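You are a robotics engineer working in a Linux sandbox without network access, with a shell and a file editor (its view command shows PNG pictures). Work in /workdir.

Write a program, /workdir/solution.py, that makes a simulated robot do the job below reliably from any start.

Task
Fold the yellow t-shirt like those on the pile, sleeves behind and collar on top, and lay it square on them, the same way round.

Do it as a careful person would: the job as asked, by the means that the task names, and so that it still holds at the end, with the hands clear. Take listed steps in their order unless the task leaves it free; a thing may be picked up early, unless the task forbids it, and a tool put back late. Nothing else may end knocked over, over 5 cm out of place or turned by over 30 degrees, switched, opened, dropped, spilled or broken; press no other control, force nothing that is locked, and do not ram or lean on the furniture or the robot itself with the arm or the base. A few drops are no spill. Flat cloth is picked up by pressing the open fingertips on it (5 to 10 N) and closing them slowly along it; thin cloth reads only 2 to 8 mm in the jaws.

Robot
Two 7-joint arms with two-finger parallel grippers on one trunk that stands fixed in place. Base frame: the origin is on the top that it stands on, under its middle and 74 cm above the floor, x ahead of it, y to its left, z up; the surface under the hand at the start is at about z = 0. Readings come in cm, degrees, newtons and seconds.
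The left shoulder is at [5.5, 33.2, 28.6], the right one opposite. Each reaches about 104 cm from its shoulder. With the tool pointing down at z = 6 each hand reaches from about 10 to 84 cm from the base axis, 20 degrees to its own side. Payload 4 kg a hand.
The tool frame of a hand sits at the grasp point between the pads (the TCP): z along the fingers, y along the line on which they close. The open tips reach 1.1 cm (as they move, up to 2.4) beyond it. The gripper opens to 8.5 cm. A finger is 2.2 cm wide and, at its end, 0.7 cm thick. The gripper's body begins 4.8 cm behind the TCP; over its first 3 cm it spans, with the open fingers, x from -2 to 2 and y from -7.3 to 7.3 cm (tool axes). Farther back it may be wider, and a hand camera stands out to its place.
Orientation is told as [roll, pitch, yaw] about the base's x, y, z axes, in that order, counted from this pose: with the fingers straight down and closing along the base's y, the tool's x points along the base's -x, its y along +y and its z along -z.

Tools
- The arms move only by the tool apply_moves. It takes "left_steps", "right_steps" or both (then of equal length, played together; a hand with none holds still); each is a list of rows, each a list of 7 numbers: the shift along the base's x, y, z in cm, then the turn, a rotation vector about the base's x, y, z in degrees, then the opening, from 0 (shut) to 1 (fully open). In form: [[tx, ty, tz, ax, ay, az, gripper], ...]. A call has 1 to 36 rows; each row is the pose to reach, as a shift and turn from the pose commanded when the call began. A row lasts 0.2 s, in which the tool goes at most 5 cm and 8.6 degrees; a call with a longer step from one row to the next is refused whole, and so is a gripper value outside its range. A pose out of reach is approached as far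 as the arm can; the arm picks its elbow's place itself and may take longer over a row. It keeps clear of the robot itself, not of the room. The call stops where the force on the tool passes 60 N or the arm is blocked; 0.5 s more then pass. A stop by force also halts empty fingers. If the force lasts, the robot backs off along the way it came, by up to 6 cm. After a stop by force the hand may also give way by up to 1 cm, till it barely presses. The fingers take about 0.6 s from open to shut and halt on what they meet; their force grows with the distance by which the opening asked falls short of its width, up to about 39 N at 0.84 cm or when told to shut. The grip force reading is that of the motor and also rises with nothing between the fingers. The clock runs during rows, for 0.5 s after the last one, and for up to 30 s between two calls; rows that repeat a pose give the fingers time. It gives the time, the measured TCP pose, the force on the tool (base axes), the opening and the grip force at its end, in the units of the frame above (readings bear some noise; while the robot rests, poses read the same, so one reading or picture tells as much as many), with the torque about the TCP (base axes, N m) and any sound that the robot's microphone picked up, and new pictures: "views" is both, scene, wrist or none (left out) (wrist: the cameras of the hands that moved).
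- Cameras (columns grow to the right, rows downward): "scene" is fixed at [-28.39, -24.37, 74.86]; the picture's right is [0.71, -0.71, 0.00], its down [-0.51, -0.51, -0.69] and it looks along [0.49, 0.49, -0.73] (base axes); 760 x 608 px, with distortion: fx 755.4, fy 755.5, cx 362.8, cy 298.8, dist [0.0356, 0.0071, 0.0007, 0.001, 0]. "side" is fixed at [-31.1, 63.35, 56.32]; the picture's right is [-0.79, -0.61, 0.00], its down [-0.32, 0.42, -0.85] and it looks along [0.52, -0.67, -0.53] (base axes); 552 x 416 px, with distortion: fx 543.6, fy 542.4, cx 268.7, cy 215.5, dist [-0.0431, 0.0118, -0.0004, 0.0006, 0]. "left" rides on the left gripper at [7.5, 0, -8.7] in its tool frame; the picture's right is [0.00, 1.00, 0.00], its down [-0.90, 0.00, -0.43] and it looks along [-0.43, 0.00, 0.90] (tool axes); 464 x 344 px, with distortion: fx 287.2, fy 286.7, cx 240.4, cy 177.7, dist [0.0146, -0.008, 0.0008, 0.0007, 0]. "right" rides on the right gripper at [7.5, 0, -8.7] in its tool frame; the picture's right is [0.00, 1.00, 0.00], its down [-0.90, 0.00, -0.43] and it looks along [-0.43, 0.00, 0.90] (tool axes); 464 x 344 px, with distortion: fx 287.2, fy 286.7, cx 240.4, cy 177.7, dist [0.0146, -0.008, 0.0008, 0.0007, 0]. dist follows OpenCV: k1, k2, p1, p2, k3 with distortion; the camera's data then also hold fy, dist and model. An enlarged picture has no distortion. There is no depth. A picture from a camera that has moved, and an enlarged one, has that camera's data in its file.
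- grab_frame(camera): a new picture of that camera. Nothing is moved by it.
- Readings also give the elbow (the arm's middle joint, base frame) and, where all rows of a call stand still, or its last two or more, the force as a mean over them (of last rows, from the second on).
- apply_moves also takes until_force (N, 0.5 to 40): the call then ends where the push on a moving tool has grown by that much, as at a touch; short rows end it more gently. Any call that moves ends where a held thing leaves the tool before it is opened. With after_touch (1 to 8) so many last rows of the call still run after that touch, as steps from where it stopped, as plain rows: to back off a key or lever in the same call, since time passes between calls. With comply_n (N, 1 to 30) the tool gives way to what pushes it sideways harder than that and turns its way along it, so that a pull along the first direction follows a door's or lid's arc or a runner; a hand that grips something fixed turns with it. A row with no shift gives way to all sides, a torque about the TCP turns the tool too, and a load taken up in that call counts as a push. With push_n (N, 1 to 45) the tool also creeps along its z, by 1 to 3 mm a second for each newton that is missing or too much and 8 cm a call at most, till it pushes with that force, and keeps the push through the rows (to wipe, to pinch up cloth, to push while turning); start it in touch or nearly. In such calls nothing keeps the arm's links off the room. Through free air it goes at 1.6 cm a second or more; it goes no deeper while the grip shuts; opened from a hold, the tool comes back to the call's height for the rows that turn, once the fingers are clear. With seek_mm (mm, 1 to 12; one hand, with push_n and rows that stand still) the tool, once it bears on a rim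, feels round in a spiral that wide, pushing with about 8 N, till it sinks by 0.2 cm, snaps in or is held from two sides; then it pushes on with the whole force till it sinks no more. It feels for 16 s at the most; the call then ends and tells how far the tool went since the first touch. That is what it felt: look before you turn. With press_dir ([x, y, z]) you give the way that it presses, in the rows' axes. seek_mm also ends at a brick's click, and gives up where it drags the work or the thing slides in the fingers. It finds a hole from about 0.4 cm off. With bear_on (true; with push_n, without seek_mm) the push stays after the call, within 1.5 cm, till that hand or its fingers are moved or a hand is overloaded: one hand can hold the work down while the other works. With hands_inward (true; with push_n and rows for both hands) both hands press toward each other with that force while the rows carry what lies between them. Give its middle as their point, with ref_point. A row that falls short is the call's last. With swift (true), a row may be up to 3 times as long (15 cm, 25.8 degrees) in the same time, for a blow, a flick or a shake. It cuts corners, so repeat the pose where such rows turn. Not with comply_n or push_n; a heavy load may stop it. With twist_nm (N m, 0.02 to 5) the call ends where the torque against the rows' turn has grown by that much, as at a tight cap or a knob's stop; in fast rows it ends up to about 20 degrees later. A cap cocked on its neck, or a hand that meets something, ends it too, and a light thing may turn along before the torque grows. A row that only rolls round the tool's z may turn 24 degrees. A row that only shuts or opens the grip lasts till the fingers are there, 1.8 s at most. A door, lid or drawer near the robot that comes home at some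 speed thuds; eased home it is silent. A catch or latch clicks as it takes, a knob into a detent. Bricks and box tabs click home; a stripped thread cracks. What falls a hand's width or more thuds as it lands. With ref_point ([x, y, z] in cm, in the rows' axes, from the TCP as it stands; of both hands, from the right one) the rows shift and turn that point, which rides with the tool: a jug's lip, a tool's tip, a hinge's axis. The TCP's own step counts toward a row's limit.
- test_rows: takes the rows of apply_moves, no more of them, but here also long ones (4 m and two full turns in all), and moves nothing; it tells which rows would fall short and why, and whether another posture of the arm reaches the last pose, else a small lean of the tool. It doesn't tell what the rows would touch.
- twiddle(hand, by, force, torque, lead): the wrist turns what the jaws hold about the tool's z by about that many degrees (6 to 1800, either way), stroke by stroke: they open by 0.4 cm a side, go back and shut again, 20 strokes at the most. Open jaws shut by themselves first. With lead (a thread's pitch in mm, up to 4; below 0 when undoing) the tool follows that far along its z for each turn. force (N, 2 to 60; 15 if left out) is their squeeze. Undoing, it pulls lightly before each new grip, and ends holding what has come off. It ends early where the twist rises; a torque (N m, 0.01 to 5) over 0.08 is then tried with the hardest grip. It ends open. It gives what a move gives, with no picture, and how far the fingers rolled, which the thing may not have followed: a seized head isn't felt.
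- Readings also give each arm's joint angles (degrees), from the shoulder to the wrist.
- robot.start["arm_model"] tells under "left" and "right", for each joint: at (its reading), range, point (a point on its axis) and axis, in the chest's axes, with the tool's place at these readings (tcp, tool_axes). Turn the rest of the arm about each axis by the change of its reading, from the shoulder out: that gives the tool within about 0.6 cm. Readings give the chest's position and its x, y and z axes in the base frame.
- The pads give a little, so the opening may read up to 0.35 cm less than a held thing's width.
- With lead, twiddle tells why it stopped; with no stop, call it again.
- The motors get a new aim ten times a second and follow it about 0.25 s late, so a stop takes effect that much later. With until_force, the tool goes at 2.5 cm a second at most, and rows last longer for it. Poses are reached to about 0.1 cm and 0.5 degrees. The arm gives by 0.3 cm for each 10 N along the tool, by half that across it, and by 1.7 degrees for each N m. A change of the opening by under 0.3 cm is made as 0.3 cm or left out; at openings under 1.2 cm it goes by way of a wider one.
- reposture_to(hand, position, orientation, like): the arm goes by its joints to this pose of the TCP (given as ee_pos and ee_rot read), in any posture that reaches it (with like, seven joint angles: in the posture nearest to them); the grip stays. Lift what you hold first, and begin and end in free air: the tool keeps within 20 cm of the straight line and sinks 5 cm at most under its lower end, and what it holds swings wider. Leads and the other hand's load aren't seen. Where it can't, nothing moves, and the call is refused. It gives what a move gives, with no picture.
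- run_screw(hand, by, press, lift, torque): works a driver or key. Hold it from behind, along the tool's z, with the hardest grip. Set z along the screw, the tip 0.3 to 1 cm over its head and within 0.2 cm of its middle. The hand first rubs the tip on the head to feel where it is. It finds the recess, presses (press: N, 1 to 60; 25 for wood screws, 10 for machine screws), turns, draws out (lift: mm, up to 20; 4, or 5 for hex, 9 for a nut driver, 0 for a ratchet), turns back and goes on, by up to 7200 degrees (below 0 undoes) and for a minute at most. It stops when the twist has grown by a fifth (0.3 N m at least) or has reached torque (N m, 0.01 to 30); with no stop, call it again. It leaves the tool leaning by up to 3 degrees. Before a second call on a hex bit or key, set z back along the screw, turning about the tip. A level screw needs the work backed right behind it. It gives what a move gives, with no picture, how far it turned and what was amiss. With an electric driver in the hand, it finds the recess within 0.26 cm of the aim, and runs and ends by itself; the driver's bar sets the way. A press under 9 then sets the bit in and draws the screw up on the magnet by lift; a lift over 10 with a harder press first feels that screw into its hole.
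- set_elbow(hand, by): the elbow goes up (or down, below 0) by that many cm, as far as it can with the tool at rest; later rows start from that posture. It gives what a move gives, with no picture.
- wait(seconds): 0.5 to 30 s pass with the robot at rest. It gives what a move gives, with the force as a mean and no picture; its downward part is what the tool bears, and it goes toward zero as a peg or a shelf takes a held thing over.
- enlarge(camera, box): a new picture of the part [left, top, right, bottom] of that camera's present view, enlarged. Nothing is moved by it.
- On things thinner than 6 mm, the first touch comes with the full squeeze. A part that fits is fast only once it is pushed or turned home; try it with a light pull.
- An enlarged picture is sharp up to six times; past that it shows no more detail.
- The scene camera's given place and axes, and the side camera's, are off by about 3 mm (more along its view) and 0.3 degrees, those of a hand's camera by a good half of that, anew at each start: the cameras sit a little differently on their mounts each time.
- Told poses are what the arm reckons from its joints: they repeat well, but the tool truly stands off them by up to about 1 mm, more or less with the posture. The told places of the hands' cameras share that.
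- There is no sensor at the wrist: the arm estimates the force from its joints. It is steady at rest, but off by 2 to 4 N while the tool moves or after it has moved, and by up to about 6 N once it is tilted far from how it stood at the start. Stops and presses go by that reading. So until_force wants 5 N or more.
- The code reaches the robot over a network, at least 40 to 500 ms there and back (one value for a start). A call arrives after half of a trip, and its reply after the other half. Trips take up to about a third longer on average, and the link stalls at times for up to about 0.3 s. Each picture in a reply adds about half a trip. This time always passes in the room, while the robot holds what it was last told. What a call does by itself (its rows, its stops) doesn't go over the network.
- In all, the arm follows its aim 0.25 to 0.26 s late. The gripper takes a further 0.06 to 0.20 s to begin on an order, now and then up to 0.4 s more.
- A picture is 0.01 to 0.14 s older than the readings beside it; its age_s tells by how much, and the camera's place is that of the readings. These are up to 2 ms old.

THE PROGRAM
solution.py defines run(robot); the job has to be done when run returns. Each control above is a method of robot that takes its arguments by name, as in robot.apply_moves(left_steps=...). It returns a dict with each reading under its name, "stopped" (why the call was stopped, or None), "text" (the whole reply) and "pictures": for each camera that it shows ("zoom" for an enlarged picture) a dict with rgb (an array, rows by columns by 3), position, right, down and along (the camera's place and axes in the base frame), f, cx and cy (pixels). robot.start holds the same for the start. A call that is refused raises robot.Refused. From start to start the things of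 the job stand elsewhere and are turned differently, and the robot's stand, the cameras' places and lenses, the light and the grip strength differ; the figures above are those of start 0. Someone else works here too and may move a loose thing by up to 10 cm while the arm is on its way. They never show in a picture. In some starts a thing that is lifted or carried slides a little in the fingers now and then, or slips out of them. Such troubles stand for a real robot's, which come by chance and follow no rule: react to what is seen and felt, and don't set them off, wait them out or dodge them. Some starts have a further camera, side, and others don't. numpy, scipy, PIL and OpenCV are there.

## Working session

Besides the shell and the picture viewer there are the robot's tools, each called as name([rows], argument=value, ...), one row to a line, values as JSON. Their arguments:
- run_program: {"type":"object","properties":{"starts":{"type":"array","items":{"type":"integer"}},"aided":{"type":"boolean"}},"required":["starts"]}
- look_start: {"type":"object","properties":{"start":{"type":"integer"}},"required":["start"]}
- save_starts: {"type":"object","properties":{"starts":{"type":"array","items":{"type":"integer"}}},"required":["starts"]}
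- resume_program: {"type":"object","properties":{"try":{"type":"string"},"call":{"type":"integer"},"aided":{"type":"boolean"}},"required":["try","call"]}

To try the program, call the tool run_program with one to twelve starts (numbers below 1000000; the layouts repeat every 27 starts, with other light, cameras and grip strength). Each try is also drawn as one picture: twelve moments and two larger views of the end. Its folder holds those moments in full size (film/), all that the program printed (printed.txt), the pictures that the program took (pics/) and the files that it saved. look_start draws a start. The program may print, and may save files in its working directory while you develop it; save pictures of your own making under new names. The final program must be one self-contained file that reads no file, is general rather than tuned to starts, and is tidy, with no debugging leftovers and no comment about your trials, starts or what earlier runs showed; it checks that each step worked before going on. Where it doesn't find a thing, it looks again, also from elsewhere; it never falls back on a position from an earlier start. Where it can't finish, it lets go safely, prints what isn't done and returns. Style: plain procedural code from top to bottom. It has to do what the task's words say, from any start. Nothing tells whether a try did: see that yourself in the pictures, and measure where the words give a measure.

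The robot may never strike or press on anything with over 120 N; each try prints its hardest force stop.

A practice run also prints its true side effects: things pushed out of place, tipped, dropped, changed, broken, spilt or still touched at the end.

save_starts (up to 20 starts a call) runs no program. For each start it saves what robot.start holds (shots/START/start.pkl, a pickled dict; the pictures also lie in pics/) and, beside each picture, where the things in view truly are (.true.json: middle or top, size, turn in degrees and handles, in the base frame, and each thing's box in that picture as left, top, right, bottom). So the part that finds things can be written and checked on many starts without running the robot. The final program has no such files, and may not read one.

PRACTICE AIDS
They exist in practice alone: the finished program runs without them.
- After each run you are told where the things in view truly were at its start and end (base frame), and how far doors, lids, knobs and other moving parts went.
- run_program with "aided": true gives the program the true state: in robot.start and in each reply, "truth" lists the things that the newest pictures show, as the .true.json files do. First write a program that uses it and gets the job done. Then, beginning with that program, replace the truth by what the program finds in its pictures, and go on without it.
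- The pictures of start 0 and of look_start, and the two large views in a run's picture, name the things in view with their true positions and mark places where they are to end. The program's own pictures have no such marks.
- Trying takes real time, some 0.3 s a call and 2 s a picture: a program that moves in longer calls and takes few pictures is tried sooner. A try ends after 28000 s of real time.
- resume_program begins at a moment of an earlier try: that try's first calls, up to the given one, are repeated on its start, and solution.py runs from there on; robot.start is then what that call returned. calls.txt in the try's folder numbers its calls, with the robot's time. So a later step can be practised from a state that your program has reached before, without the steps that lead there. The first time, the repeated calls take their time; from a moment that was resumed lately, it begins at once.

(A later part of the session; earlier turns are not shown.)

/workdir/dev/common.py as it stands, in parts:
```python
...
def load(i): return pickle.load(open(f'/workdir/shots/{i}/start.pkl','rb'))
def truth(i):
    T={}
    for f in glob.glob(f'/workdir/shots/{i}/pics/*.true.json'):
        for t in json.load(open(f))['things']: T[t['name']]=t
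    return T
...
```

View /workdir/dev/v.png

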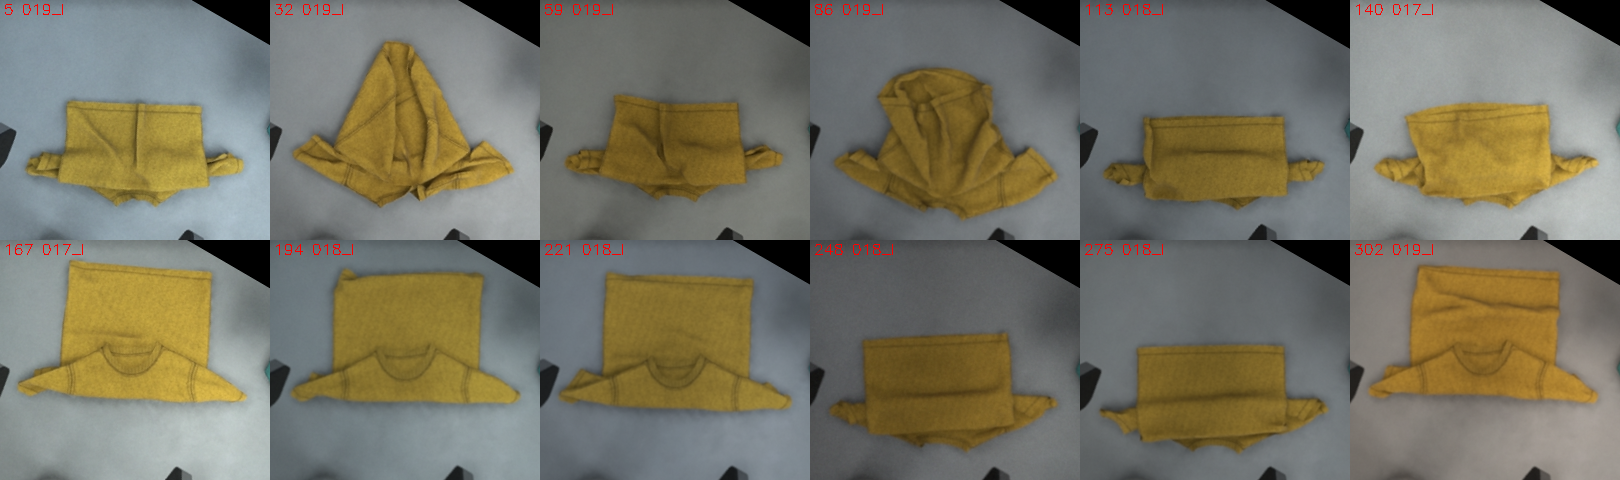

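```bash
cd /workdir; ls; ls runs; cat dev/base1.py; cat solution.py
```

```text
dev
pics
runs
shots
solution.py
start0
003_start22
004_start5
005_start32
005_start5
005_start59
006_start113
006_start140
006_start167
006_start194
006_start32
006_start5
006_start59
006_start86
007_start113
007_start140
007_start167
007_start194
007_start221
007_start248
007_start275
007_start302
007_start32
007_start5
007_start59
007_start86
008_start113
008_start140
008_start167
008_start194
008_start221
008_start248
008_start275
008_start302
008_start32
008_start5
008_start59
008_start86
import time, json, os, sys
sys.path.insert(0,'/workdir/dev')
import numpy as np, cv2
from scipy.spatial.transform import Rotation as Rot
from kin import *
S={}
def init(robot):
    S['robot']=robot; S['r']=robot.start; S['t0']=time.time(); S['n']=int(os.getcwd().split('start')[-1].split('_')[0])
    for h in ('left','right'): S[h+'g']=1.0 if robot.start[h+'_opening']>8 else (0 if robot.start[h+'_opening']<1 else robot.start[h+'_opening']/8.5)
    for t in robot.start.get('truth',[]) or []:
        if 'yellow' in t['name']: S['Y']=t
def pose(h):
    if S.get('cmd'+h) is not None: return S['cmd'+h]
    r=S['r']; return np.array(r[h+'_ee_pos']),Rot.from_euler('xyz',r[h+'_ee_rot'],degrees=True).as_matrix()@R0
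def log(tag,hands=('left','right')):
    r=S['r']
    P(f"[{time.time()-S['t0']:.0f}s real, t={r['t']}] {tag} {str(r['stopped'])[:80] if r['stopped'] else ''}")
    for h in hands:
        P('    ',h,r[h+'_ee_pos'],r[h+'_ee_rot'],'F',r[h+'_contact_force'],'open',r[h+'_opening'],r[h+'_finger_force'],r[h+'_joint angles'])
    for t in r.get('truth',[]) or []:
        if 'yellow' in t['name']:
            if t!=S.get('Y'): P('     own',t['own_corners'],'neck',t['neck'],'open',t['lies_open'],'top',t['top_z'],'c',t['centre'])
            S['Y']=t
def go(tag='',speed=4.0,views=None,hold=0,kw={},**goals):
    """goals: hand=[(p,R,g[,n]),...] legs of equal count"""
    a={h+'_steps':[] for h in goals}; st={h:pose(h) for h in goals}; cur={h:(*st[h],S[h+'g']) for h in goals}
    goals={h:(v if isinstance(v,list) else [v]) for h,v in goals.items()}
    for leg in range(len(next(iter(goals.values())))):
        N=1; plan={}
        for h in goals:
            w=goals[h][leg]; p0,Q0,g0=cur[h]
            p=p0 if w[0] is None else np.array(w[0],float); R=Q0 if w[1] is None else w[1]; g=g0 if w[2] is None else w[2]
            rv=Rot.from_matrix(R@Q0.T).as_rotvec(degrees=True)
            N=max(N,int(np.ceil(np.linalg.norm(p-p0)/speed)),int(np.ceil(np.linalg.norm(rv)/8)),w[3] if len(w)>3 else 1)
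            plan[h]=(p0,p,Q0,rv,g0,g); cur[h]=(p,R,g)
        for h,(p0,p,Q0,rv,g0,g) in plan.items():
            for k in range(1,N+1):
                f=k/N; R=Rot.from_rotvec(rv*f,degrees=True).as_matrix()@Q0
                a[h+'_steps'].append([*map(float,p0+(p-p0)*f-st[h][0]),*map(float,Rot.from_matrix(R@st[h][1].T).as_rotvec(degrees=True)),float(g0+(g-g0)*f)])
    for h in goals:
        a[h+'_steps']+= [a[h+'_steps'][-1]]*hold; S[h+'g']=cur[h][2]
    if views: a['views']=views
    S['r']=S['robot'].apply_moves(**a,**kw); log(tag,list(goals))
    for h in goals:
        ok=not S['r']['stopped'] and not kw and np.linalg.norm(cur[h][0]-S['r'][h+'_ee_pos'])<1.2 and 'short' not in S['r']['text']
        S['cmd'+h]=cur[h][:2] if ok else None
    if 'short' in S['r']['text']: P('     SHORT:',[l for l in S['r']['text'].split('\n') if 'short' in l])
    return S['r']
def side():
    S['robot'].grab_frame(camera='side')
def P(*a):
    with open('log.txt','a') as f: print(*a,file=f)
def head(h,p): return np.degrees(np.arctan2(p[1]-BASE[h][1],p[0]-BASE[h][0]))
def auto(h,p,yaw):
    """tool orientation with a lean that keeps the wrist in reach"""
    r=np.hypot(p[0]-BASE[h][0],p[1]-BASE[h][1]); hd=head(h,p)
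    best=None
    for lean in sorted(np.arange(-40,61,2.),key=abs):
        w=np.array([r-31*np.sin(np.radians(lean)),p[2]+31*np.cos(np.radians(lean))-28.6]); d=np.linalg.norm(w)
        if not 28<d<69: continue
        el=np.degrees(np.arctan2(w[1],w[0])-np.arccos((d*d+31.4**2-42.1**2)/(2*d*31.4)))
        if el+90-lean<106: best=lean;break
    return toolR(yaw,best or 0,hd)
def W(h,p,yaw,g=None,n=1): return (p,auto(h,p,yaw),g,n)
def look(h,c,other=None):
    hd=head(h,c); d=np.array([np.cos(np.radians(hd)),np.sin(np.radians(hd))])
    p=(*(np.array(c[:2])-d*6),42); o={}
    if other: o={('left' if h=='right' else 'right'):[other]}
    go('look',views='both',**{h:[(p,toolR(hd+180,22,hd),1)]},**o)
def pinch(g=0.4,z=2.38,**pts):
    go('down',**{h:[W(h,(p[0],p[1],7),yaw,g),W(h,(p[0],p[1],z),yaw,g,3)] for h,(p,yaw) in pts.items()},speed=4.5)
    go('close',**{h:[W(h,(p[0],p[1],z+0.08),yaw,0,1)] for h,(p,yaw) in pts.items()},views='wrist')
def release(*hs,g=0.35):
    go('release',**{h:[(None,None,g,1),(pose(h)[0]+[0,0,8],None,None,3)] for h in hs})
def frame():
    c=np.array(S['Y']['own_corners'])[:,:2]; N=np.array(S['Y']['neck'][:2]); Hm=(c[0]+c[1])/2
    a=(N-Hm)/np.linalg.norm(N-Hm); b=np.array([-a[1],a[0]])
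    if b[1]<0: b=-b
    return c,N,Hm,a,b
def arc(h,p,q,yaw,hgt,z1=3.4,n=6):
    out=[]
    for k in range(1,n+1):
        t=np.pi*k/n; xy=p+(q-p)*(1-np.cos(t))/2
        out.append(W(h,(xy[0],xy[1],2.45+(z1-2.45)*k/n+hgt*np.sin(t)),yaw,0))
    return out
def stage1(x1=27,y0=17):
    go('above',right=[((16,15,9),toolR(0),0.6),((16,15,6.5),None,None)],left=[((40,45,25),toolR(-90),0.5),(None,None,None)])
    go('down',right=[((16,15,2),None,None)],speed=1,kw=dict(until_force=5))
    z=pose('right')[0][2]
    go('slide',right=[((40,12,z),None,None,8),((40,12,10),None,None),((40,5,12),toolR(-30),0.4)],views='wrist')
    c=np.array(S['Y']['own_corners'])
    pinch(right=(c[2]+[0,-0.3,0],-90),left=(c[3]+[-1.5,0.3,0],-120))
    def two(x,z,span,yr=-90,yl=-90): return W('right',(x,y0-span/2,z),yr,0),W('left',(x,y0+span/2,z),yl,0)
    L=[two(42,22,28),two(x1+24,36,44),two(x1+25,29,44),two(x1+14,15,44),two(x1,4,44)]
    go('lay',speed=3.5,right=[l[0] for l in L],left=[l[1] for l in L])
    release('left','right'); look('left',(34,17),W('right',(36,-12,15),-90,0.4))
def tip(p,R,g):
    """TCP for the middle of the fingertips at p"""
    ext=np.interp(g,[0,0.4,0.5,0.6,0.8,1],[2.35,2.27,2.2,2.08,1.7,1.1])
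    return np.array(p,float)-R[:,2]*ext
def flap(v):
    c=np.array(S['Y']['own_corners'])[:,:2]; N=np.array(S['Y']['neck'][:2]); xf=N[0]-7.6; y0=N[1]
    # (hands, lateral, distance of the free edge from the fold, lean, tip height, opening, shift)
    two,lat,edge,lean,zt,g,push=[(0,0,7.8,0,0.45,0.45,0),(0,0,7.8,0,0.65,0.45,0),(0,0,7.8,0,0.25,0.45,0),(0,0,7.8,35,0.45,0.35,2.5),
      (1,9,8.3,0,0.25,0.4,0),(1,9,8.3,0,0.45,0.4,0),(1,9,8.3,0,0.65,0.4,0),(1,9,8.3,35,0.45,0.35,2.5),(1,9,8.3,35,0.3,0.35,2.5),(1,12,6.8,0,0.5,0.4,0),(1,12,6.8,20,0.4,0.35,2.0),(0,5.3,9.8,0,0.55,0.4,0)][v]
    hands=[('left',1),('right',-1)] if two else [('right',1)]
    if not two: go('away',left=[W('left',(36,45,20),-90,0.4)])
    A={};B={};C={};R={}
    for h,s in hands:
        R[h]=toolR(-90 if h=='left' or not two else 90,lean,180) if not(two and h=='right') else toolR(-90,lean,180)
        w=g*8.5/2; l=np.radians(lean)
        low=np.array([xf+edge+(1.0 if lean else 0.7),y0+s*lat,zt+0.7*np.sin(l)])   # inner corner of the finger beyond the edge
        mid=low+w*np.array([-np.cos(l),0,np.sin(l)])
        p=tip(mid,R[h],g); A[h]=[(p+[0,0,5],R[h],g),(p,R[h],g,3)]
        if push: A[h].append((p-[push,0,0],R[h],g,4))
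        q=tip(low-[push,0,0],R[h],0) if lean else tip(mid,R[h],0)
        B[h]=[(q,R[h],0,3 if lean else 1)]
        r=q[0]-xf; C[h]=[]
        for k in range(1,7):
            t=np.pi*k/6; Rk=toolR(-90,lean*(1-k/6),180)
            pp=np.array([xf+r*np.cos(t)-1.0*k/6,q[1],3.0+0.8*r*np.sin(t)])
            C[h].append((pp,Rk if k<4 else auto(h,pp,-90),0))
    go('down',**A,views='wrist'); go('close',**B,views='wrist'); go('flip',**C,views='wrist'); release(*C)
    look('left',(34,17),W('right',(36,-12,15),-90,0.4))
import sys; sys.path.insert(0,'/workdir/dev')
from base1 import *
def run(robot):
    init(robot); v=(S['n']//27)
    stage1(); flap(v)
```

```bash
cd /workdir; cat dev/kin.py dev/common.py dev/mont.py dev/looks.py; cat dev/t3.py
```

```text
import numpy as np
from scipy.spatial.transform import Rotation as Rot
R0=np.diag([-1.,1,-1])
SIGN={'left':np.array([-1,1,1,1,1,1,1.]),'right':np.array([1,1,-1,1,-1,1,-1.])}
BASE={'left':np.array([6,33,28.58]),'right':np.array([6,-33,28.58])}
LO=np.array([-175,-126,-175,2,-175,-117,-175.]); HI=np.array([175,126,175,145,175,117,175.])
def rz(a): c,s=np.cos(a),np.sin(a); return np.array([[c,-s,0],[s,c,0],[0,0,1]])
def ry(a): c,s=np.cos(a),np.sin(a); return np.array([[c,0,s],[0,1,0],[-s,0,c]])
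def fk(h,q):
    a=np.radians(np.array(q)*SIGN[h]); m=1 if h=='left' else -1
    off=[[0,0,0],[0,0,0],[0,1.17*m,21.04],[0,-0.63*m,21.04],[0,-0.65*m,20.84],[0,0,10.59],[0,0,16.74]]
    p=BASE[h].copy(); R=np.eye(3); P=[];A=[]
    for i in range(7):
        p=p+R@np.array(off[i]); P.append(p); A.append(R[:,2] if i%2==0 else R[:,1])
        R=R@(rz(a[i]) if i%2==0 else ry(a[i]))
    p=p+R@np.array([0,0,14.21])
    return p,R@np.diag([-1.,-1,1]),np.array(P),np.array(A)*SIGN[h][:,None]
def jac(h,q):
    p,R,P,A=fk(h,q)
    return p,R,np.vstack([np.cross(A,p-P).T,A.T])
def ik(h,q,p1,R1,it=30):
    q=np.array(q,float)
    for _ in range(it):
        p,R,J=jac(h,q)
        e=np.r_[p1-p,30*Rot.from_matrix(R1@R.T).as_rotvec()]
        if np.linalg.norm(e)<0.01: break
        J=J*np.array([1,1,1,30,30,30])[:,None]
        dq=np.degrees(J.T@np.linalg.solve(J@J.T+4*np.eye(6),e))
        dq*=min(1,15/np.abs(dq).max())
        q=np.clip(q+dq,LO,HI)
    return q,np.linalg.norm(e)
def toolR(yaw=0,lean=0,toward=0):
    """fingers lean by `lean` so that they point toward heading `toward`"""
    t=np.radians(toward)
    return Rot.from_rotvec(np.radians(lean)*np.array([np.sin(t),-np.cos(t),0])).as_matrix()@rz(np.radians(yaw))@R0
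import pickle, json, glob, numpy as np, cv2
def load(i): return pickle.load(open(f'/workdir/shots/{i}/start.pkl','rb'))
def truth(i):
    T={}
    for f in glob.glob(f'/workdir/shots/{i}/pics/*.true.json'):
        for t in json.load(open(f))['things']: T[t['name']]=t
    return T
def project(p, P):
    P=np.asarray(P,float); d=P-np.asarray(p['position'])
    z=d@np.asarray(p['along']); x=d@np.asarray(p['right'])/z; y=d@np.asarray(p['down'])/z
    k=p.get('dist')
    if k is not None:
        k1,k2,p1,p2,k3=k; r2=x*x+y*y; f=1+k1*r2+k2*r2*r2+k3*r2**3
        x,y=x*f+2*p1*x*y+p2*(r2+2*x*x), y*f+p1*(r2+2*y*y)+2*p2*x*y
        z=np.where(r2>2,-1,z)
    return np.stack([p['f']*x+p['cx'],p.get('fy',p['f'])*y+p['cy']],-1), z
def ortho(p,x0,x1,y0,y1,res=0.25,z=0):
    xs=np.arange(x1,x0,-res); ys=np.arange(y1,y0,-res)
    X,Y=np.meshgrid(xs,ys,indexing='ij')
    uv,d=project(p,np.stack([X,Y,np.full_like(X,z)],-1))
    uv[d<=0]=-10
    return cv2.remap(p['rgb'],uv[...,0].astype(np.float32),uv[...,1].astype(np.float32),cv2.INTER_LINEAR)
def loadpic(path):
    p=json.load(open(path.replace('.png','.json')))
    p['rgb']=cv2.imread(path)[...,::-1].copy()
    for k in ('position','right','down','along'): p[k]=np.array(p[k])
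    return p
import sys, cv2, numpy as np, os, glob
def pick(spec):
    if '@' in spec:
        pat,k=spec.split('@'); fs=sorted(glob.glob(pat))
        try: return [fs[int(k)]]
        except IndexError: return []
    return sorted(glob.glob(spec))
def mont(files,out,cols=3,w=560):
    ims=[]
    for f in files:
        im=cv2.imread(f); h=int(im.shape[0]*w/im.shape[1]); im=cv2.resize(im,(w,h),interpolation=cv2.INTER_CUBIC if w>im.shape[1] else cv2.INTER_AREA)
        run=[x for x in os.path.abspath(f).split('/') if 'start' in x]
        cv2.putText(im,(run[0].split('start')[-1]+' ' if run else '')+os.path.basename(f)[:-4],(4,14),0,0.5,(0,0,255),1); ims.append(im)
    H=max(i.shape[0] for i in ims); R=(len(ims)+cols-1)//cols
    M=np.zeros((H*R,w*cols,3),np.uint8)
    for k,im in enumerate(ims): M[H*(k//cols):H*(k//cols)+im.shape[0],w*(k%cols):w*(k%cols+1)]=im
    cv2.imwrite(out,M)
if __name__=='__main__':
    if os.path.exists('/workdir/dev/v.png'): os.remove('/workdir/dev/v.png')
    mont([f for s in sys.argv[3:] for f in pick(s)],'/workdir/dev/v.png',int(sys.argv[1]),int(sys.argv[2]))
import sys,glob; sys.path.insert(0,'/workdir/dev')
from common import *
# ortho views of the high left/right looks of several runs
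rows=[]
x0,x1,y0,y1=[float(v) for v in sys.argv[1].split(',')]; res=float(sys.argv[2]); sel=eval('np.s_['+sys.argv[3]+']'); per=int(sys.argv[4])
for d in sys.argv[5:]:
    r=[]
    for f in sorted(glob.glob(d+'/pics/*_left.png')+glob.glob(d+'/pics/*_right.png')):
        p=loadpic(f)
        if p['position'][2]>44 and not f.split('/')[-1].startswith('000'):
            o=ortho(p,x0,x1,y0,y1,res); cv2.putText(o,d.split('start')[-1]+' '+f.split('/')[-1][:5],(3,14),0,0.5,(255,0,0),1); r.append(o)
    rows.append(r[sel])
n=max(len(r) for r in rows); z=0*o
rows=[np.hstack(r+[z]*(n-len(r))) for r in rows]
while len(rows)%per: rows.append(0*rows[0])
cv2.imwrite('/workdir/dev/v.png',np.vstack([np.hstack(rows[k:k+per]) for k in range(0,len(rows),per)])[...,::-1])
import sys; sys.path.insert(0,'/workdir/dev')
from common import *; from kin import *
def caps(s):
    C=[((0,0,0),(0,0,6),6.5),((-12,0,10),(6,0,10),4.5),((0,0,10),(-16,0,70),3),((-16,0,70),(-14,0,86),6)]
    for h in ('left','right'):
        p,R,P,A=fk(h,s[h+'_joint angles'])
        C+=[(P[0]*[1,1,0],P[0],6.5),(P[0],P[3],7.5),(P[3],P[5],7),(P[5],p-12*R[:,2],6.5),(p-7*R[:,2]-4*R[:,1],p-7*R[:,2]+4*R[:,1],6),(p-4*R[:,1],p+4*R[:,1],3.5),(p-10*R[:,2]+7*R[:,0],p-17*R[:,2]+5*R[:,0],5)]
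    return C
def hidden(pic,C):
    m=np.zeros(pic['rgb'].shape[:2],np.uint8)
    for a,b,r in C:
        P=np.linspace(np.array(a,float),np.array(b,float),24); uv,z=project(pic,P)
        for (u,v),d in zip(uv,z):
            if d>r+3 and abs(u)<3000 and abs(v)<3000: cv2.circle(m,(int(u),int(v)),int(pic['f']*r/d*1.1),1,-1)
    return m
res=0.5; N=480; g=(np.arange(N)-N/2+0.5)*res
X,Y=np.meshgrid(-g,-g,indexing='ij')
out={}; ims=[]
for i in range(27):
    s=load(i); C=caps(s); acc=np.zeros((180,240)); show=np.zeros((N,N,3)); cnt=np.zeros((N,N))
    for name,pic in s['pictures'].items():
        m=hidden(pic,C)
        if name in('left','right'): m[int(m.shape[0]*0.62):]=1
        uv,d=project(pic,np.stack([X,Y,0*X],-1)); uv[d<=0]=-10; uv=uv.astype(np.float32)
        o=cv2.remap(pic['rgb'],uv[...,0],uv[...,1],cv2.INTER_LINEAR); ok=cv2.remap(1-m,uv[...,0],uv[...,1],cv2.INTER_NEAREST)>0
        show+=o*ok[...,None]; cnt+=ok
        L=np.log(cv2.GaussianBlur(o.astype(np.float32).mean(2),(0,0),1.2)+3)
        ridge=cv2.morphologyEx(L,cv2.MORPH_BLACKHAT,cv2.getStructuringElement(cv2.MORPH_ELLIPSE,(13,13)))
        big=cv2.GaussianBlur(o.astype(np.float32),(0,0),3); grey=(big[...,0]-big[...,2])/(big.mean(2)+3)<0.06
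        ok=(cv2.erode(ok.astype(np.uint8),np.ones((9,9)))>0)&grey&(ridge>0.04)
        w=np.minimum(ridge[ok],0.25)
        for k in range(180):
            t=np.radians(k*2); rho=X[ok]*np.cos(t)+Y[ok]*np.sin(t); acc[k]+=np.histogram(rho,240,(0,120),weights=w)[0]
    acc[:,:30]=0
    k,r=np.unravel_index(acc.argmax(),acc.shape); a2=acc.copy(); a2[np.abs((np.arange(180)-k+90)%180-90)<6]=0
    print(i,k*2,r/2,round(acc.max()),round(a2.max()))
    t=np.radians(k*2); n=np.array([np.cos(t),np.sin(t)]); u=np.array([n[1],-n[0]])
    show=(show/np.maximum(cnt,1)[...,None]).astype(np.uint8)
    U,V=np.meshgrid(np.arange(-110,80,0.5),np.arange(10,-90,-0.5)); Q=U[...,None]*u+(V+r/2)[...,None]*n
    im=cv2.remap(show,(N/2-0.5-Q[...,1]/res).astype(np.float32),(N/2-0.5-Q[...,0]/res).astype(np.float32),cv2.INTER_LINEAR)
    cv2.putText(im,str(i),(5,20),0,0.7,(255,0,0),2); im[20,::3]=(0,255,0); im[::3,220]=(0,255,0); ims.append(im)
ims.append(0*im)
cv2.imwrite('/workdir/dev/v.png',np.vstack([np.hstack(ims[k:k+4]) for k in range(0,28,4)])[...,::-1])
```

View /workdir/start0/pics/000_scene.png

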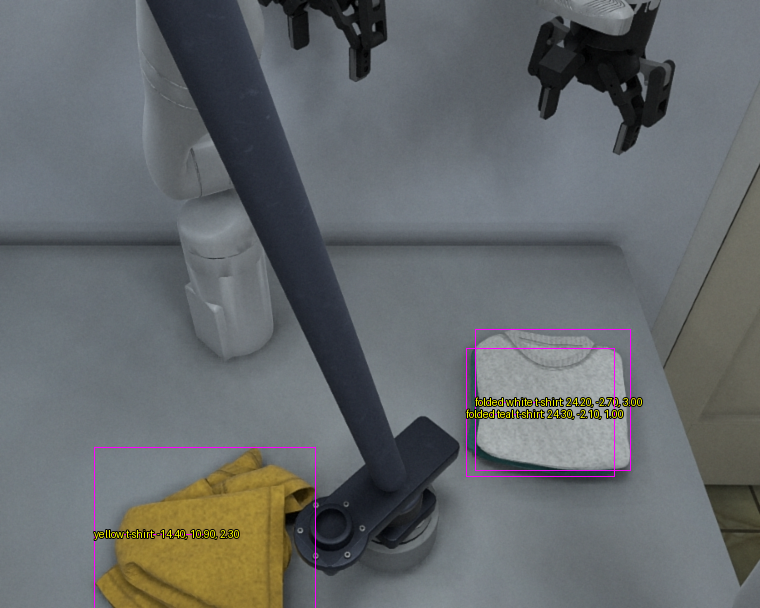

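```bash
cd /workdir; python dev/looks.py 0,60,-13,47 0.2 0:2 3 runs/008_start5 runs/008_start113 runs/008_start140 runs/008_start248 runs/008_start275 runs/008_start302; ls runs/008_start5 runs/008_start5/pics; cat runs/008_start5/log.txt | cut -c1-260
```

```text
runs/008_start5:
calls.txt
film
film.png
log.txt
pics
printed.txt
solution.py

runs/008_start5/pics:
000_left.json
000_left.png
000_right.json
000_right.png
000_scene.json
000_scene.png
000_side.json
000_side.png
004_right.json
004_right.png
007_left.json
007_left.png
007_right.json
007_right.png
011_left.json
011_left.png
011_right.json
011_right.png
011_scene.json
011_scene.png
013_right.json
013_right.png
015_right.json
015_right.png
016_right.json
016_right.png
019_left.json
019_left.png
019_right.json
019_right.png
019_scene.json
019_scene.png
[10s real, t=3.2] above 
     right [16.02, 15.04, 6.53] [-0.1, -0.1, 0.0] F [0.2, 1.1, 1.9] open 5.08 0.0 [76.5, 41.1, -2.6, 95.7, 2.7, 43.4, 99.6]
     left [39.98, 44.93, 24.99] [-0.2, 0.2, -89.9] F [-0.4, 0.1, 0.6] open 4.24 0.1 [-10.4, 10.7, 10.6, 105.9, -1.9, 63.7, -68.4]
     own [[4.6, 14.3, 0.2], [11.4, 8.4, 1.5], [19.0, 7.3, 1.0], [10.0, 26.3, 0.1]] neck [24.1, 12.7, 1.5] open 0.24 top 5.2 c [13.5, 16.2, 2.2]
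[63s real, t=5.3] down stopped in row 4 (right hand): the force on the tool changed by as much as was a
     right [16.03, 15.07, 3.95] [0.1, -0.1, 0.0] F [-0.2, 1.0, 4.0] open 5.08 0.1 [76.2, 43.6, -3.0, 96.6, 3.3, 39.7, 99.2]
     own [[4.6, 14.3, 0.2], [11.2, 8.4, 1.0], [18.9, 7.0, 0.7], [10.0, 26.3, 0.1]] neck [23.9, 12.4, 1.6] open 0.24 top 4.8 c [13.5, 16.1, 1.5]
[136s real, t=8.8] slide 
     right [39.94, 4.88, 11.9] [0.3, 0.1, -30.2] F [-1.6, -1.2, 1.8] open 3.44 0.1 [48.5, 37.6, 0.9, 89.6, -0.8, 52.5, 102.5]
     own [[26.6, 11.4, 0.2], [34.2, 5.5, 0.5], [42.4, 3.8, 0.7], [33.7, 23.4, 0.1]] neck [47.4, 9.1, 1.4] open 0.24 top 5.2 c [36.9, 13.0, 1.8]
[151s real, t=11.6] down 
     right [42.39, 3.48, 2.5] [-0.2, 0.2, -89.8] F [-1.7, 1.4, 3.2] open 3.44 0.6 [54.0, 47.7, 15.2, 92.2, -17.0, 42.5, 59.3]
     left [32.22, 23.65, 2.52] [0.2, 0.2, -119.9] F [0.4, 0.0, 6.5] open 3.36 0.3 [19.0, 31.7, -0.7, 138.0, 3.3, 10.0, -83.0]
     own [[26.6, 11.4, 0.2], [34.3, 5.5, 0.6], [42.1, 4.1, 0.1], [33.9, 23.5, 0.0]] neck [47.4, 9.1, 1.4] open 0.24 top 5.0 c [36.9, 13.0, 1.8]
[178s real, t=12.8] close 
     right [42.39, 3.51, 2.59] [-0.2, 0.4, -89.8] F [-2.8, 2.6, 4.8] open 0.2 40.5 [53.8, 47.5, 15.0, 92.3, -17.1, 42.4, 59.5]
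     left [32.33, 23.57, 2.65] [0.2, 0.0, -119.9] F [1.7, -0.9, 5.5] open 0.2 40.5 [18.5, 31.5, -1.2, 137.7, 3.2, 10.6, -82.7]
     own [[26.6, 11.4, 0.2], [34.3, 5.6, 0.8], [42.4, 4.4, 0.7], [32.9, 24.0, 0.0]] neck [47.4, 9.5, 1.7] open 0.24 top 5.1 c [36.6, 13.3, 1.8]
[283s real, t=19.2] lay 
     right [26.94, -5.12, 3.95] [-0.1, 0.0, -90.0] F [-1.4, 2.8, 1.9] open 0.2 41.3 [63.3, 33.2, 14.2, 125.0, -19.6, 23.9, 56.7]
     left [26.99, 38.96, 3.97] [-11.7, -3.2, -89.4] F [0.6, -1.2, 0.7] open 0.15 40.5 [-10.7, 30.3, 7.0, 136.9, -7.5, 25.3, -66.0]
     own [[51.3, 29.7, 0.3], [51.1, 2.4, 0.4], [26.9, -4.2, 2.0], [26.1, 39.1, 0.3]] neck [35.9, 17.0, 0.6] open 0.68 top 4.3 c [34.8, 17.1, 0.8]
[299s real, t=21.0] release 
     left [27.0, 38.96, 12.08] [-11.5, -3.1, -89.4] F [1.5, -1.5, -0.6] open 2.95 0.0 [-7.1, 15.9, 10.8, 132.3, -3.5, 44.0, -69.7]
     right [26.96, -5.06, 12.01] [-0.1, 0.2, -90.0] F [-1.0, 1.1, 0.6] open 3.0 0.0 [68.1, 22.0, 19.8, 120.9, -12.0, 38.8, 49.8]
     own [[51.3, 29.7, 0.3], [51.1, 2.4, 0.4], [27.7, -4.7, 1.2], [27.9, 39.1, 0.2]] neck [35.9, 17.0, 0.6] open 0.7 top 2.4 c [34.8, 17.1, 0.7]
[307s real, t=24.9] look 
     left [28.81, 19.97, 41.99] [-0.1, 22.1, 150.4] F [-1.5, 0.0, 0.6] open 8.53 0.0 [29.6, -23.2, 0.0, 106.9, 0.2, 74.3, -0.1]
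     right [35.95, -12.09, 14.9] [-0.2, 0.2, -90.0] F [-0.6, 0.1, 1.4] open 3.32 0.1 [52.3, 20.5, 23.0, 115.8, -11.4, 45.8, 67.5]
[312s real, t=28.8] away 
     left [36.03, 45.0, 19.93] [-0.3, 0.1, -89.6] F [-0.4, -0.1, -0.4] open 3.4 0.1 [-8.3, 10.1, 15.7, 117.6, -3.2, 52.9, -64.7]
[320s real, t=31.7] down 
     right [34.88, 16.99, 2.63] [-0.3, -0.1, -90.0] F [-0.4, -0.6, 1.8] open 3.92 0.5 [69.4, 54.0, 18.4, 77.1, -19.1, 52.2, 43.7]
     own [[51.3, 29.7, 0.3], [51.1, 2.5, 0.4], [27.7, -4.7, 1.2], [27.9, 39.1, 0.2]] neck [36.0, 17.0, 0.6] open 0.7 top 2.4 c [34.8, 17.1, 0.6]
[339s real, t=33.0] close 
     right [34.94, 16.96, 2.84] [0.0, 0.0, -90.0] F [-0.1, 0.3, 4.5] open 0.43 22.0 [69.5, 53.7, 18.5, 77.4, -19.0, 51.9, 43.6]
     own [[50.9, 29.5, 0.3], [50.5, 3.0, 0.8], [27.4, -4.4, 1.2], [28.0, 38.6, 0.2]] neck [35.1, 16.9, 1.4] open 0.66 top 3.2 c [34.7, 17.1, 0.7]
[367s real, t=34.9] flip 
     right [20.77, 17.05, 3.36] [0.3, 0.3, -90.1] F [0.1, -0.9, 10.4] open 0.41 40.7 [84.9, 47.6, 18.9, 91.0, -19.8, 44.3, 32.3]
     own [[36.7, 29.0, 0.2], [36.5, 4.4, 0.6], [25.6, -3.1, 1.5], [24.9, 37.8, 1.5]] neck [20.9, 17.0, 1.7] open 0.44 top 4.5 c [25.6, 17.2, 1.2]
[402s real, t=38.0] release 
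     right [20.71, 16.9, 10.94] [-0.2, 0.3, -90.1] F [-1.0, 0.1, 1.8] open 3.0 0.0 [85.3, 40.5, 20.1, 88.2, -16.4, 54.0, 29.9]
     own [[37.1, 29.4, 0.3], [36.7, 3.9, 0.4], [25.7, -3.1, 1.4], [24.7, 37.9, 1.5]] neck [18.3, 16.8, 0.9] open 0.47 top 4.1 c [26.1, 17.2, 1.2]
[410s real, t=41.8] look 
     left [28.77, 19.91, 42.03] [-0.2, 22.4, 150.3] F [-0.1, 0.3, 1.0] open 8.53 0.0 [27.0, -23.5, -1.4, 107.1, -0.9, 73.9, 1.4]
     right [35.97, -12.12, 14.97] [-0.3, 0.2, -90.0] F [-0.4, 1.3, -0.4] open 3.28 0.1 [52.8, 20.6, 23.9, 115.7, -11.8, 46.1, 67.9]
```

View /workdir/dev/v.png

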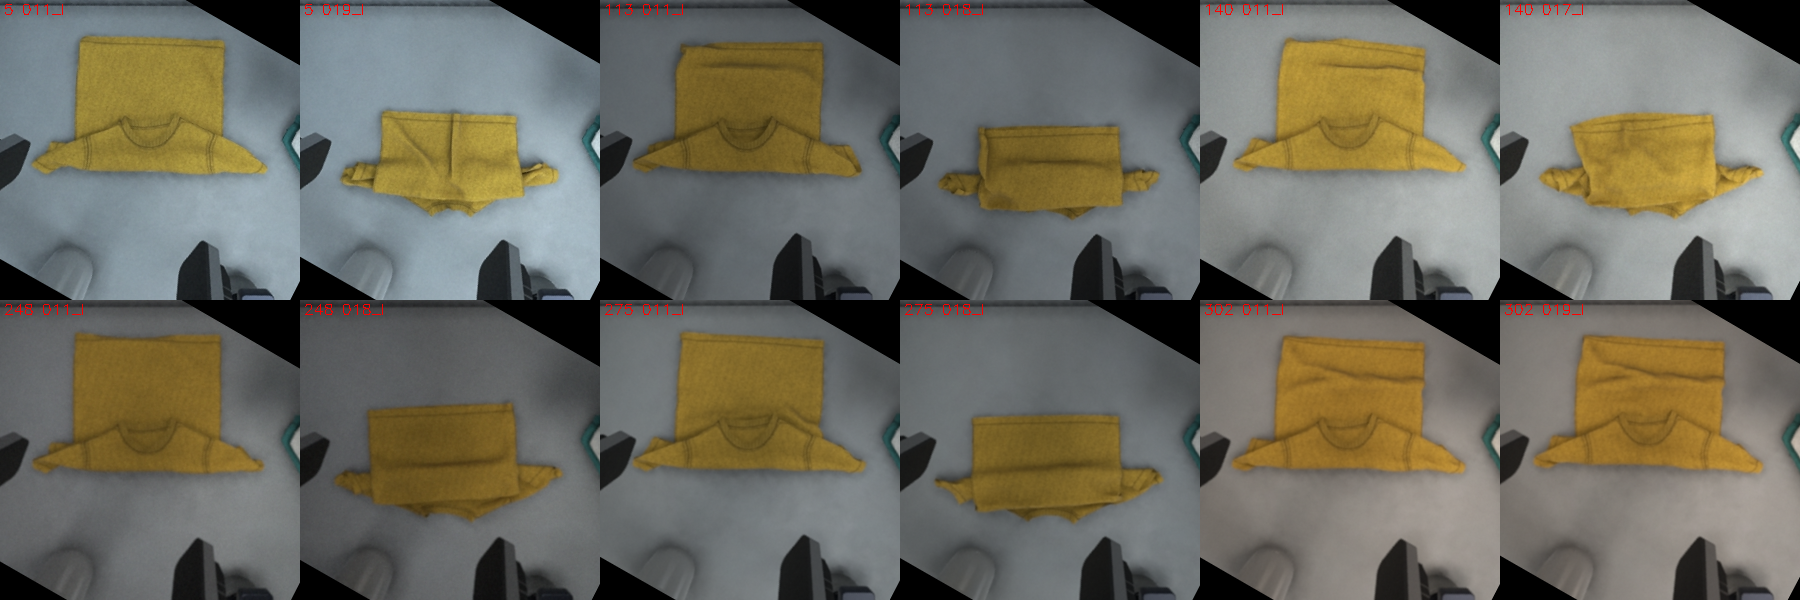

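```bash
cd /workdir; cat runs/003_start22/solution.py | head -40; head -c 3000 runs/003_start22/printed.txt; python - <<'E'
import sys; sys.path.insert(0,'dev')
from common import *
s=load(0); print([k for k in s.keys()]); print(s['arm_model'].keys()); print(s['text'][:1500] if 'text' in s else '')
for i in range(27):
    T=truth(i); s=load(i)
    y=[t for n,t in T.items() if 'yellow' in n]; w=[t for n,t in T.items() if 'white' in n]
    print(i, y[0]['centre'][:2] if y else None, y[0]['neck'][:2] if y else None, {k:v for k,v in w[0].items() if k in('centre','yaw','turn','yaw_deg')} if w else None, np.round(s['left_ee_pos']),np.round(s['right_ee_pos']))
print(y,w)
E
```

```text
['stopped', 'text', 't', 'left_ee_pos', 'left_ee_rot', 'left_contact_force', 'left_ft_torque', 'left_opening', 'left_finger_force', 'left_joint angles', 'left_elbow', 'right_ee_pos', 'right_ee_rot', 'right_contact_force', 'right_ft_torque', 'right_opening', 'right_finger_force', 'right_joint angles', 'right_elbow', 'chest position', 'chest axes', 'pictures', 'arm_model']
dict_keys(['left', 'right'])
t: 0.0
left_ee_pos: [21.62, 30.8, 34.07]
left_ee_rot: [-0.1, 0.0, 0.1]
left_contact_force: [0.0, 0.0, 0.0]
left_ft_torque: [0.0, 0.0, 0.0]
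left_opening: 8.51
left_finger_force: 0.1
left_joint angles: [-70.0, -33.8, -33.2, 115.7, -17.8, 93.4, -139.7]
left_elbow: [-2.69, 10.99, 63.4]
right_ee_pos: [36.91, 7.47, 28.96]
right_ee_rot: [0.0, 0.0, 0.0]
right_contact_force: [0.0, 0.0, 0.0]
right_ft_torque: [0.0, 0.0, 0.0]
right_opening: 8.51
right_finger_force: 0.0
right_joint angles: [53.3, 28.3, 1.4, 72.1, -0.7, 79.6, 128.0]
right_elbow: [18.42, -17.29, 65.6]
chest position: [0.0, -0.02, 28.58]
chest axes: [[1.0, 0.0, 0.0], [0.0, 1.0, 0.0], [0.0, 0.0, 1.0]]
0 [-14.4, 10.9] [-4.3, 16.0] {'centre': [24.2, -2.7, 3.0], 'yaw': -53.0} [22. 31. 34.] [37.  7. 29.]
1 [-18.1, 10.8] [-8.2, 16.2] {'centre': [22.4, -3.3, 3.0], 'yaw': -63.0} [22. 31. 29.] [37.  3. 36.]
2 [12.6, -12.8] [23.1, -8.9] {'centre': [41.9, -21.6, 3.0], 'yaw': -34.0} [46. -4. 36.] [ 41. -63.  33.]
3 [-14.7, 13.8] [-4.2, 17.9] {'centre': [22.4, -3.6, 3.0], 'yaw': -65.0} [22. 31. 30.] [38.  3. 27.]
4 [10.9, -12.7] [21.2, -8.3] {'centre': [43.1, -23.8, 3.0], 'yaw': -11.0} [46. -3. 36.] [ 40. -62.  25.]
5 [13.5, 16.2] [24.2, 12.7] {'centre': [29.8, -20.4, 3.0], 'yaw': -63.0} [41. 55. 29.] [37.  4. 31.]
6 [9.9, -13.3] [19.9, -8.1] {'centre': [41.2, -22.5, 3.0], 'yaw': -26.0} [46. -2. 36.] [ 43. -61.  26.]
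7 [13.1, 14.3] [23.5, 10.0] {'centre': [28.7, -22.3, 3.0], 'yaw': -103.0} [36. 51. 33.] [38.  1. 29.]
8 [-10.2, 11.3] [0.3, 15.2] {'centre': [28.2, -8.2, 3.0], 'yaw': -41.0} [25. 28. 29.] [37.  5. 30.]
9 [8.5, -14.7] [18.2, -9.1] {'centre': [43.6, -20.8, 3.0], 'yaw': -31.0} [46. -1. 36.] [ 41. -48.  33.]
10 [12.3, 15.6] [22.8, 11.6] {'centre': [28.9, -18.3, 3.0], 'yaw': -101.0} [41. 57. 34.] [37.  5. 31.]
11 [5.7, -13.9] [15.2, -7.9] {'centre': [42.2, -21.5, 3.0], 'yaw': -42.0} [46. -5. 36.] [ 38. -51.  31.]
12 [12.7, -13.3] [23.0, -8.9] {'centre': [36.6, -18.2, 3.0], 'yaw': -77.0} [46. -1. 36.] [ 42. -46.  29.]
13 [9.5, -13.9] [19.3, -8.4] {'centre': [47.4, -24.7, 3.0], 'yaw': -39.0} [45. -8. 34.] [ 47. -62.  30.]
14 [-11.8, 12.6] [-1.2, 16.4] {'centre': [24.1, -3.2, 3.0], 'yaw': -33.0} [23. 30. 26.] [38.  1. 26.]
15 [4.6, -13.9] [14.1, -7.9] {'centre': [43.3, -24.2, 3.0], 'yaw': -24.0} [46. -1. 36.] [ 34. -53.  35.]
16 [-17.2, 12.2] [-7.1, 17.2] {'centre': [25.9, -2.5, 3.0], 'yaw': -36.0} [25. 28. 28.] [38.  3. 36.]
17 [-13.0, 10.9] [-2.8, 15.6] {'centre': [25.2, -3.1, 3.0], 'yaw': -42.0} [26. 27. 26.] [37.  4. 32.]
18 [-6.9, -15.1] [-17.0, -10.0] None [54. -3. 29.] [ 44. -61.  32.]
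19 [9.0, 13.5] [19.7, 10.2] {'centre': [27.6, -20.1, 3.0], 'yaw': -100.0} [47. 52. 30.] [38.  2. 35.]
20 [6.8, -14.3] [16.4, -8.5] {'centre': [43.9, -24.0, 3.0], 'yaw': -65.0} [54. -2. 28.] [ 41. -48.  35.]
21 [-13.1, 13.0] [-2.7, 17.1] {'centre': [22.0, -4.0, 3.0], 'yaw': -68.0} [25. 28. 35.] [37.  5. 35.]
22 [13.5, -12.7] [2.4, -10.9] None [46. -5. 36.] [ 36. -51.  34.]
23 [-10.7, -12.5] [-21.0, -8.1] None [45. -8. 34.] [ 44. -61.  29.]
24 [-18.5, 13.4] [-8.6, 18.7] {'centre': [23.2, -0.1, 3.0], 'yaw': -55.0} [25. 28. 30.] [37.  6. 23.]
25 [14.9, 12.3] [25.4, 8.2] {'centre': [30.9, -21.8, 3.0], 'yaw': -51.0} [43. 61. 29.] [37.  7. 33.]
26 [9.3, -14.6] [19.3, -9.5] {'centre': [41.3, -21.4, 3.0], 'yaw': -49.0} [46. -1. 36.] [ 43. -62.  32.]
[{'name': 'yellow t-shirt', 'centre': [9.3, -14.6, 2.3], 'corners': [[6.5, -26.1, 0.4], [20.2, -17.9, 2.3], [19.2, -8.6, 1.3], [-1.5, -9.3, 0.5]], 'top_z': 6.0, 'own_corners': [[4.3, -22.2, 0.2], [13.5, -21.6, 1.5], [19.4, -17.1, 1.1], [-0.3, -9.8, 0.1]], 'lies_open': 0.24, 'neck': [19.3, -9.5, 1.4]}] [{'name': 'folded white t-shirt', 'centre': [41.3, -21.4, 3.0], 'size': [18.0, 19.9, 2.0], 'yaw': -49.0, 'tilt': 0, 'foot_top_z': [2.0, 4.1], 'box': [1, -2, 171, 142]}]cat: runs/003_start22/solution.py: No such file or directory
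head: cannot open 'runs/003_start22/printed.txt' for reading: No such file or directory
```

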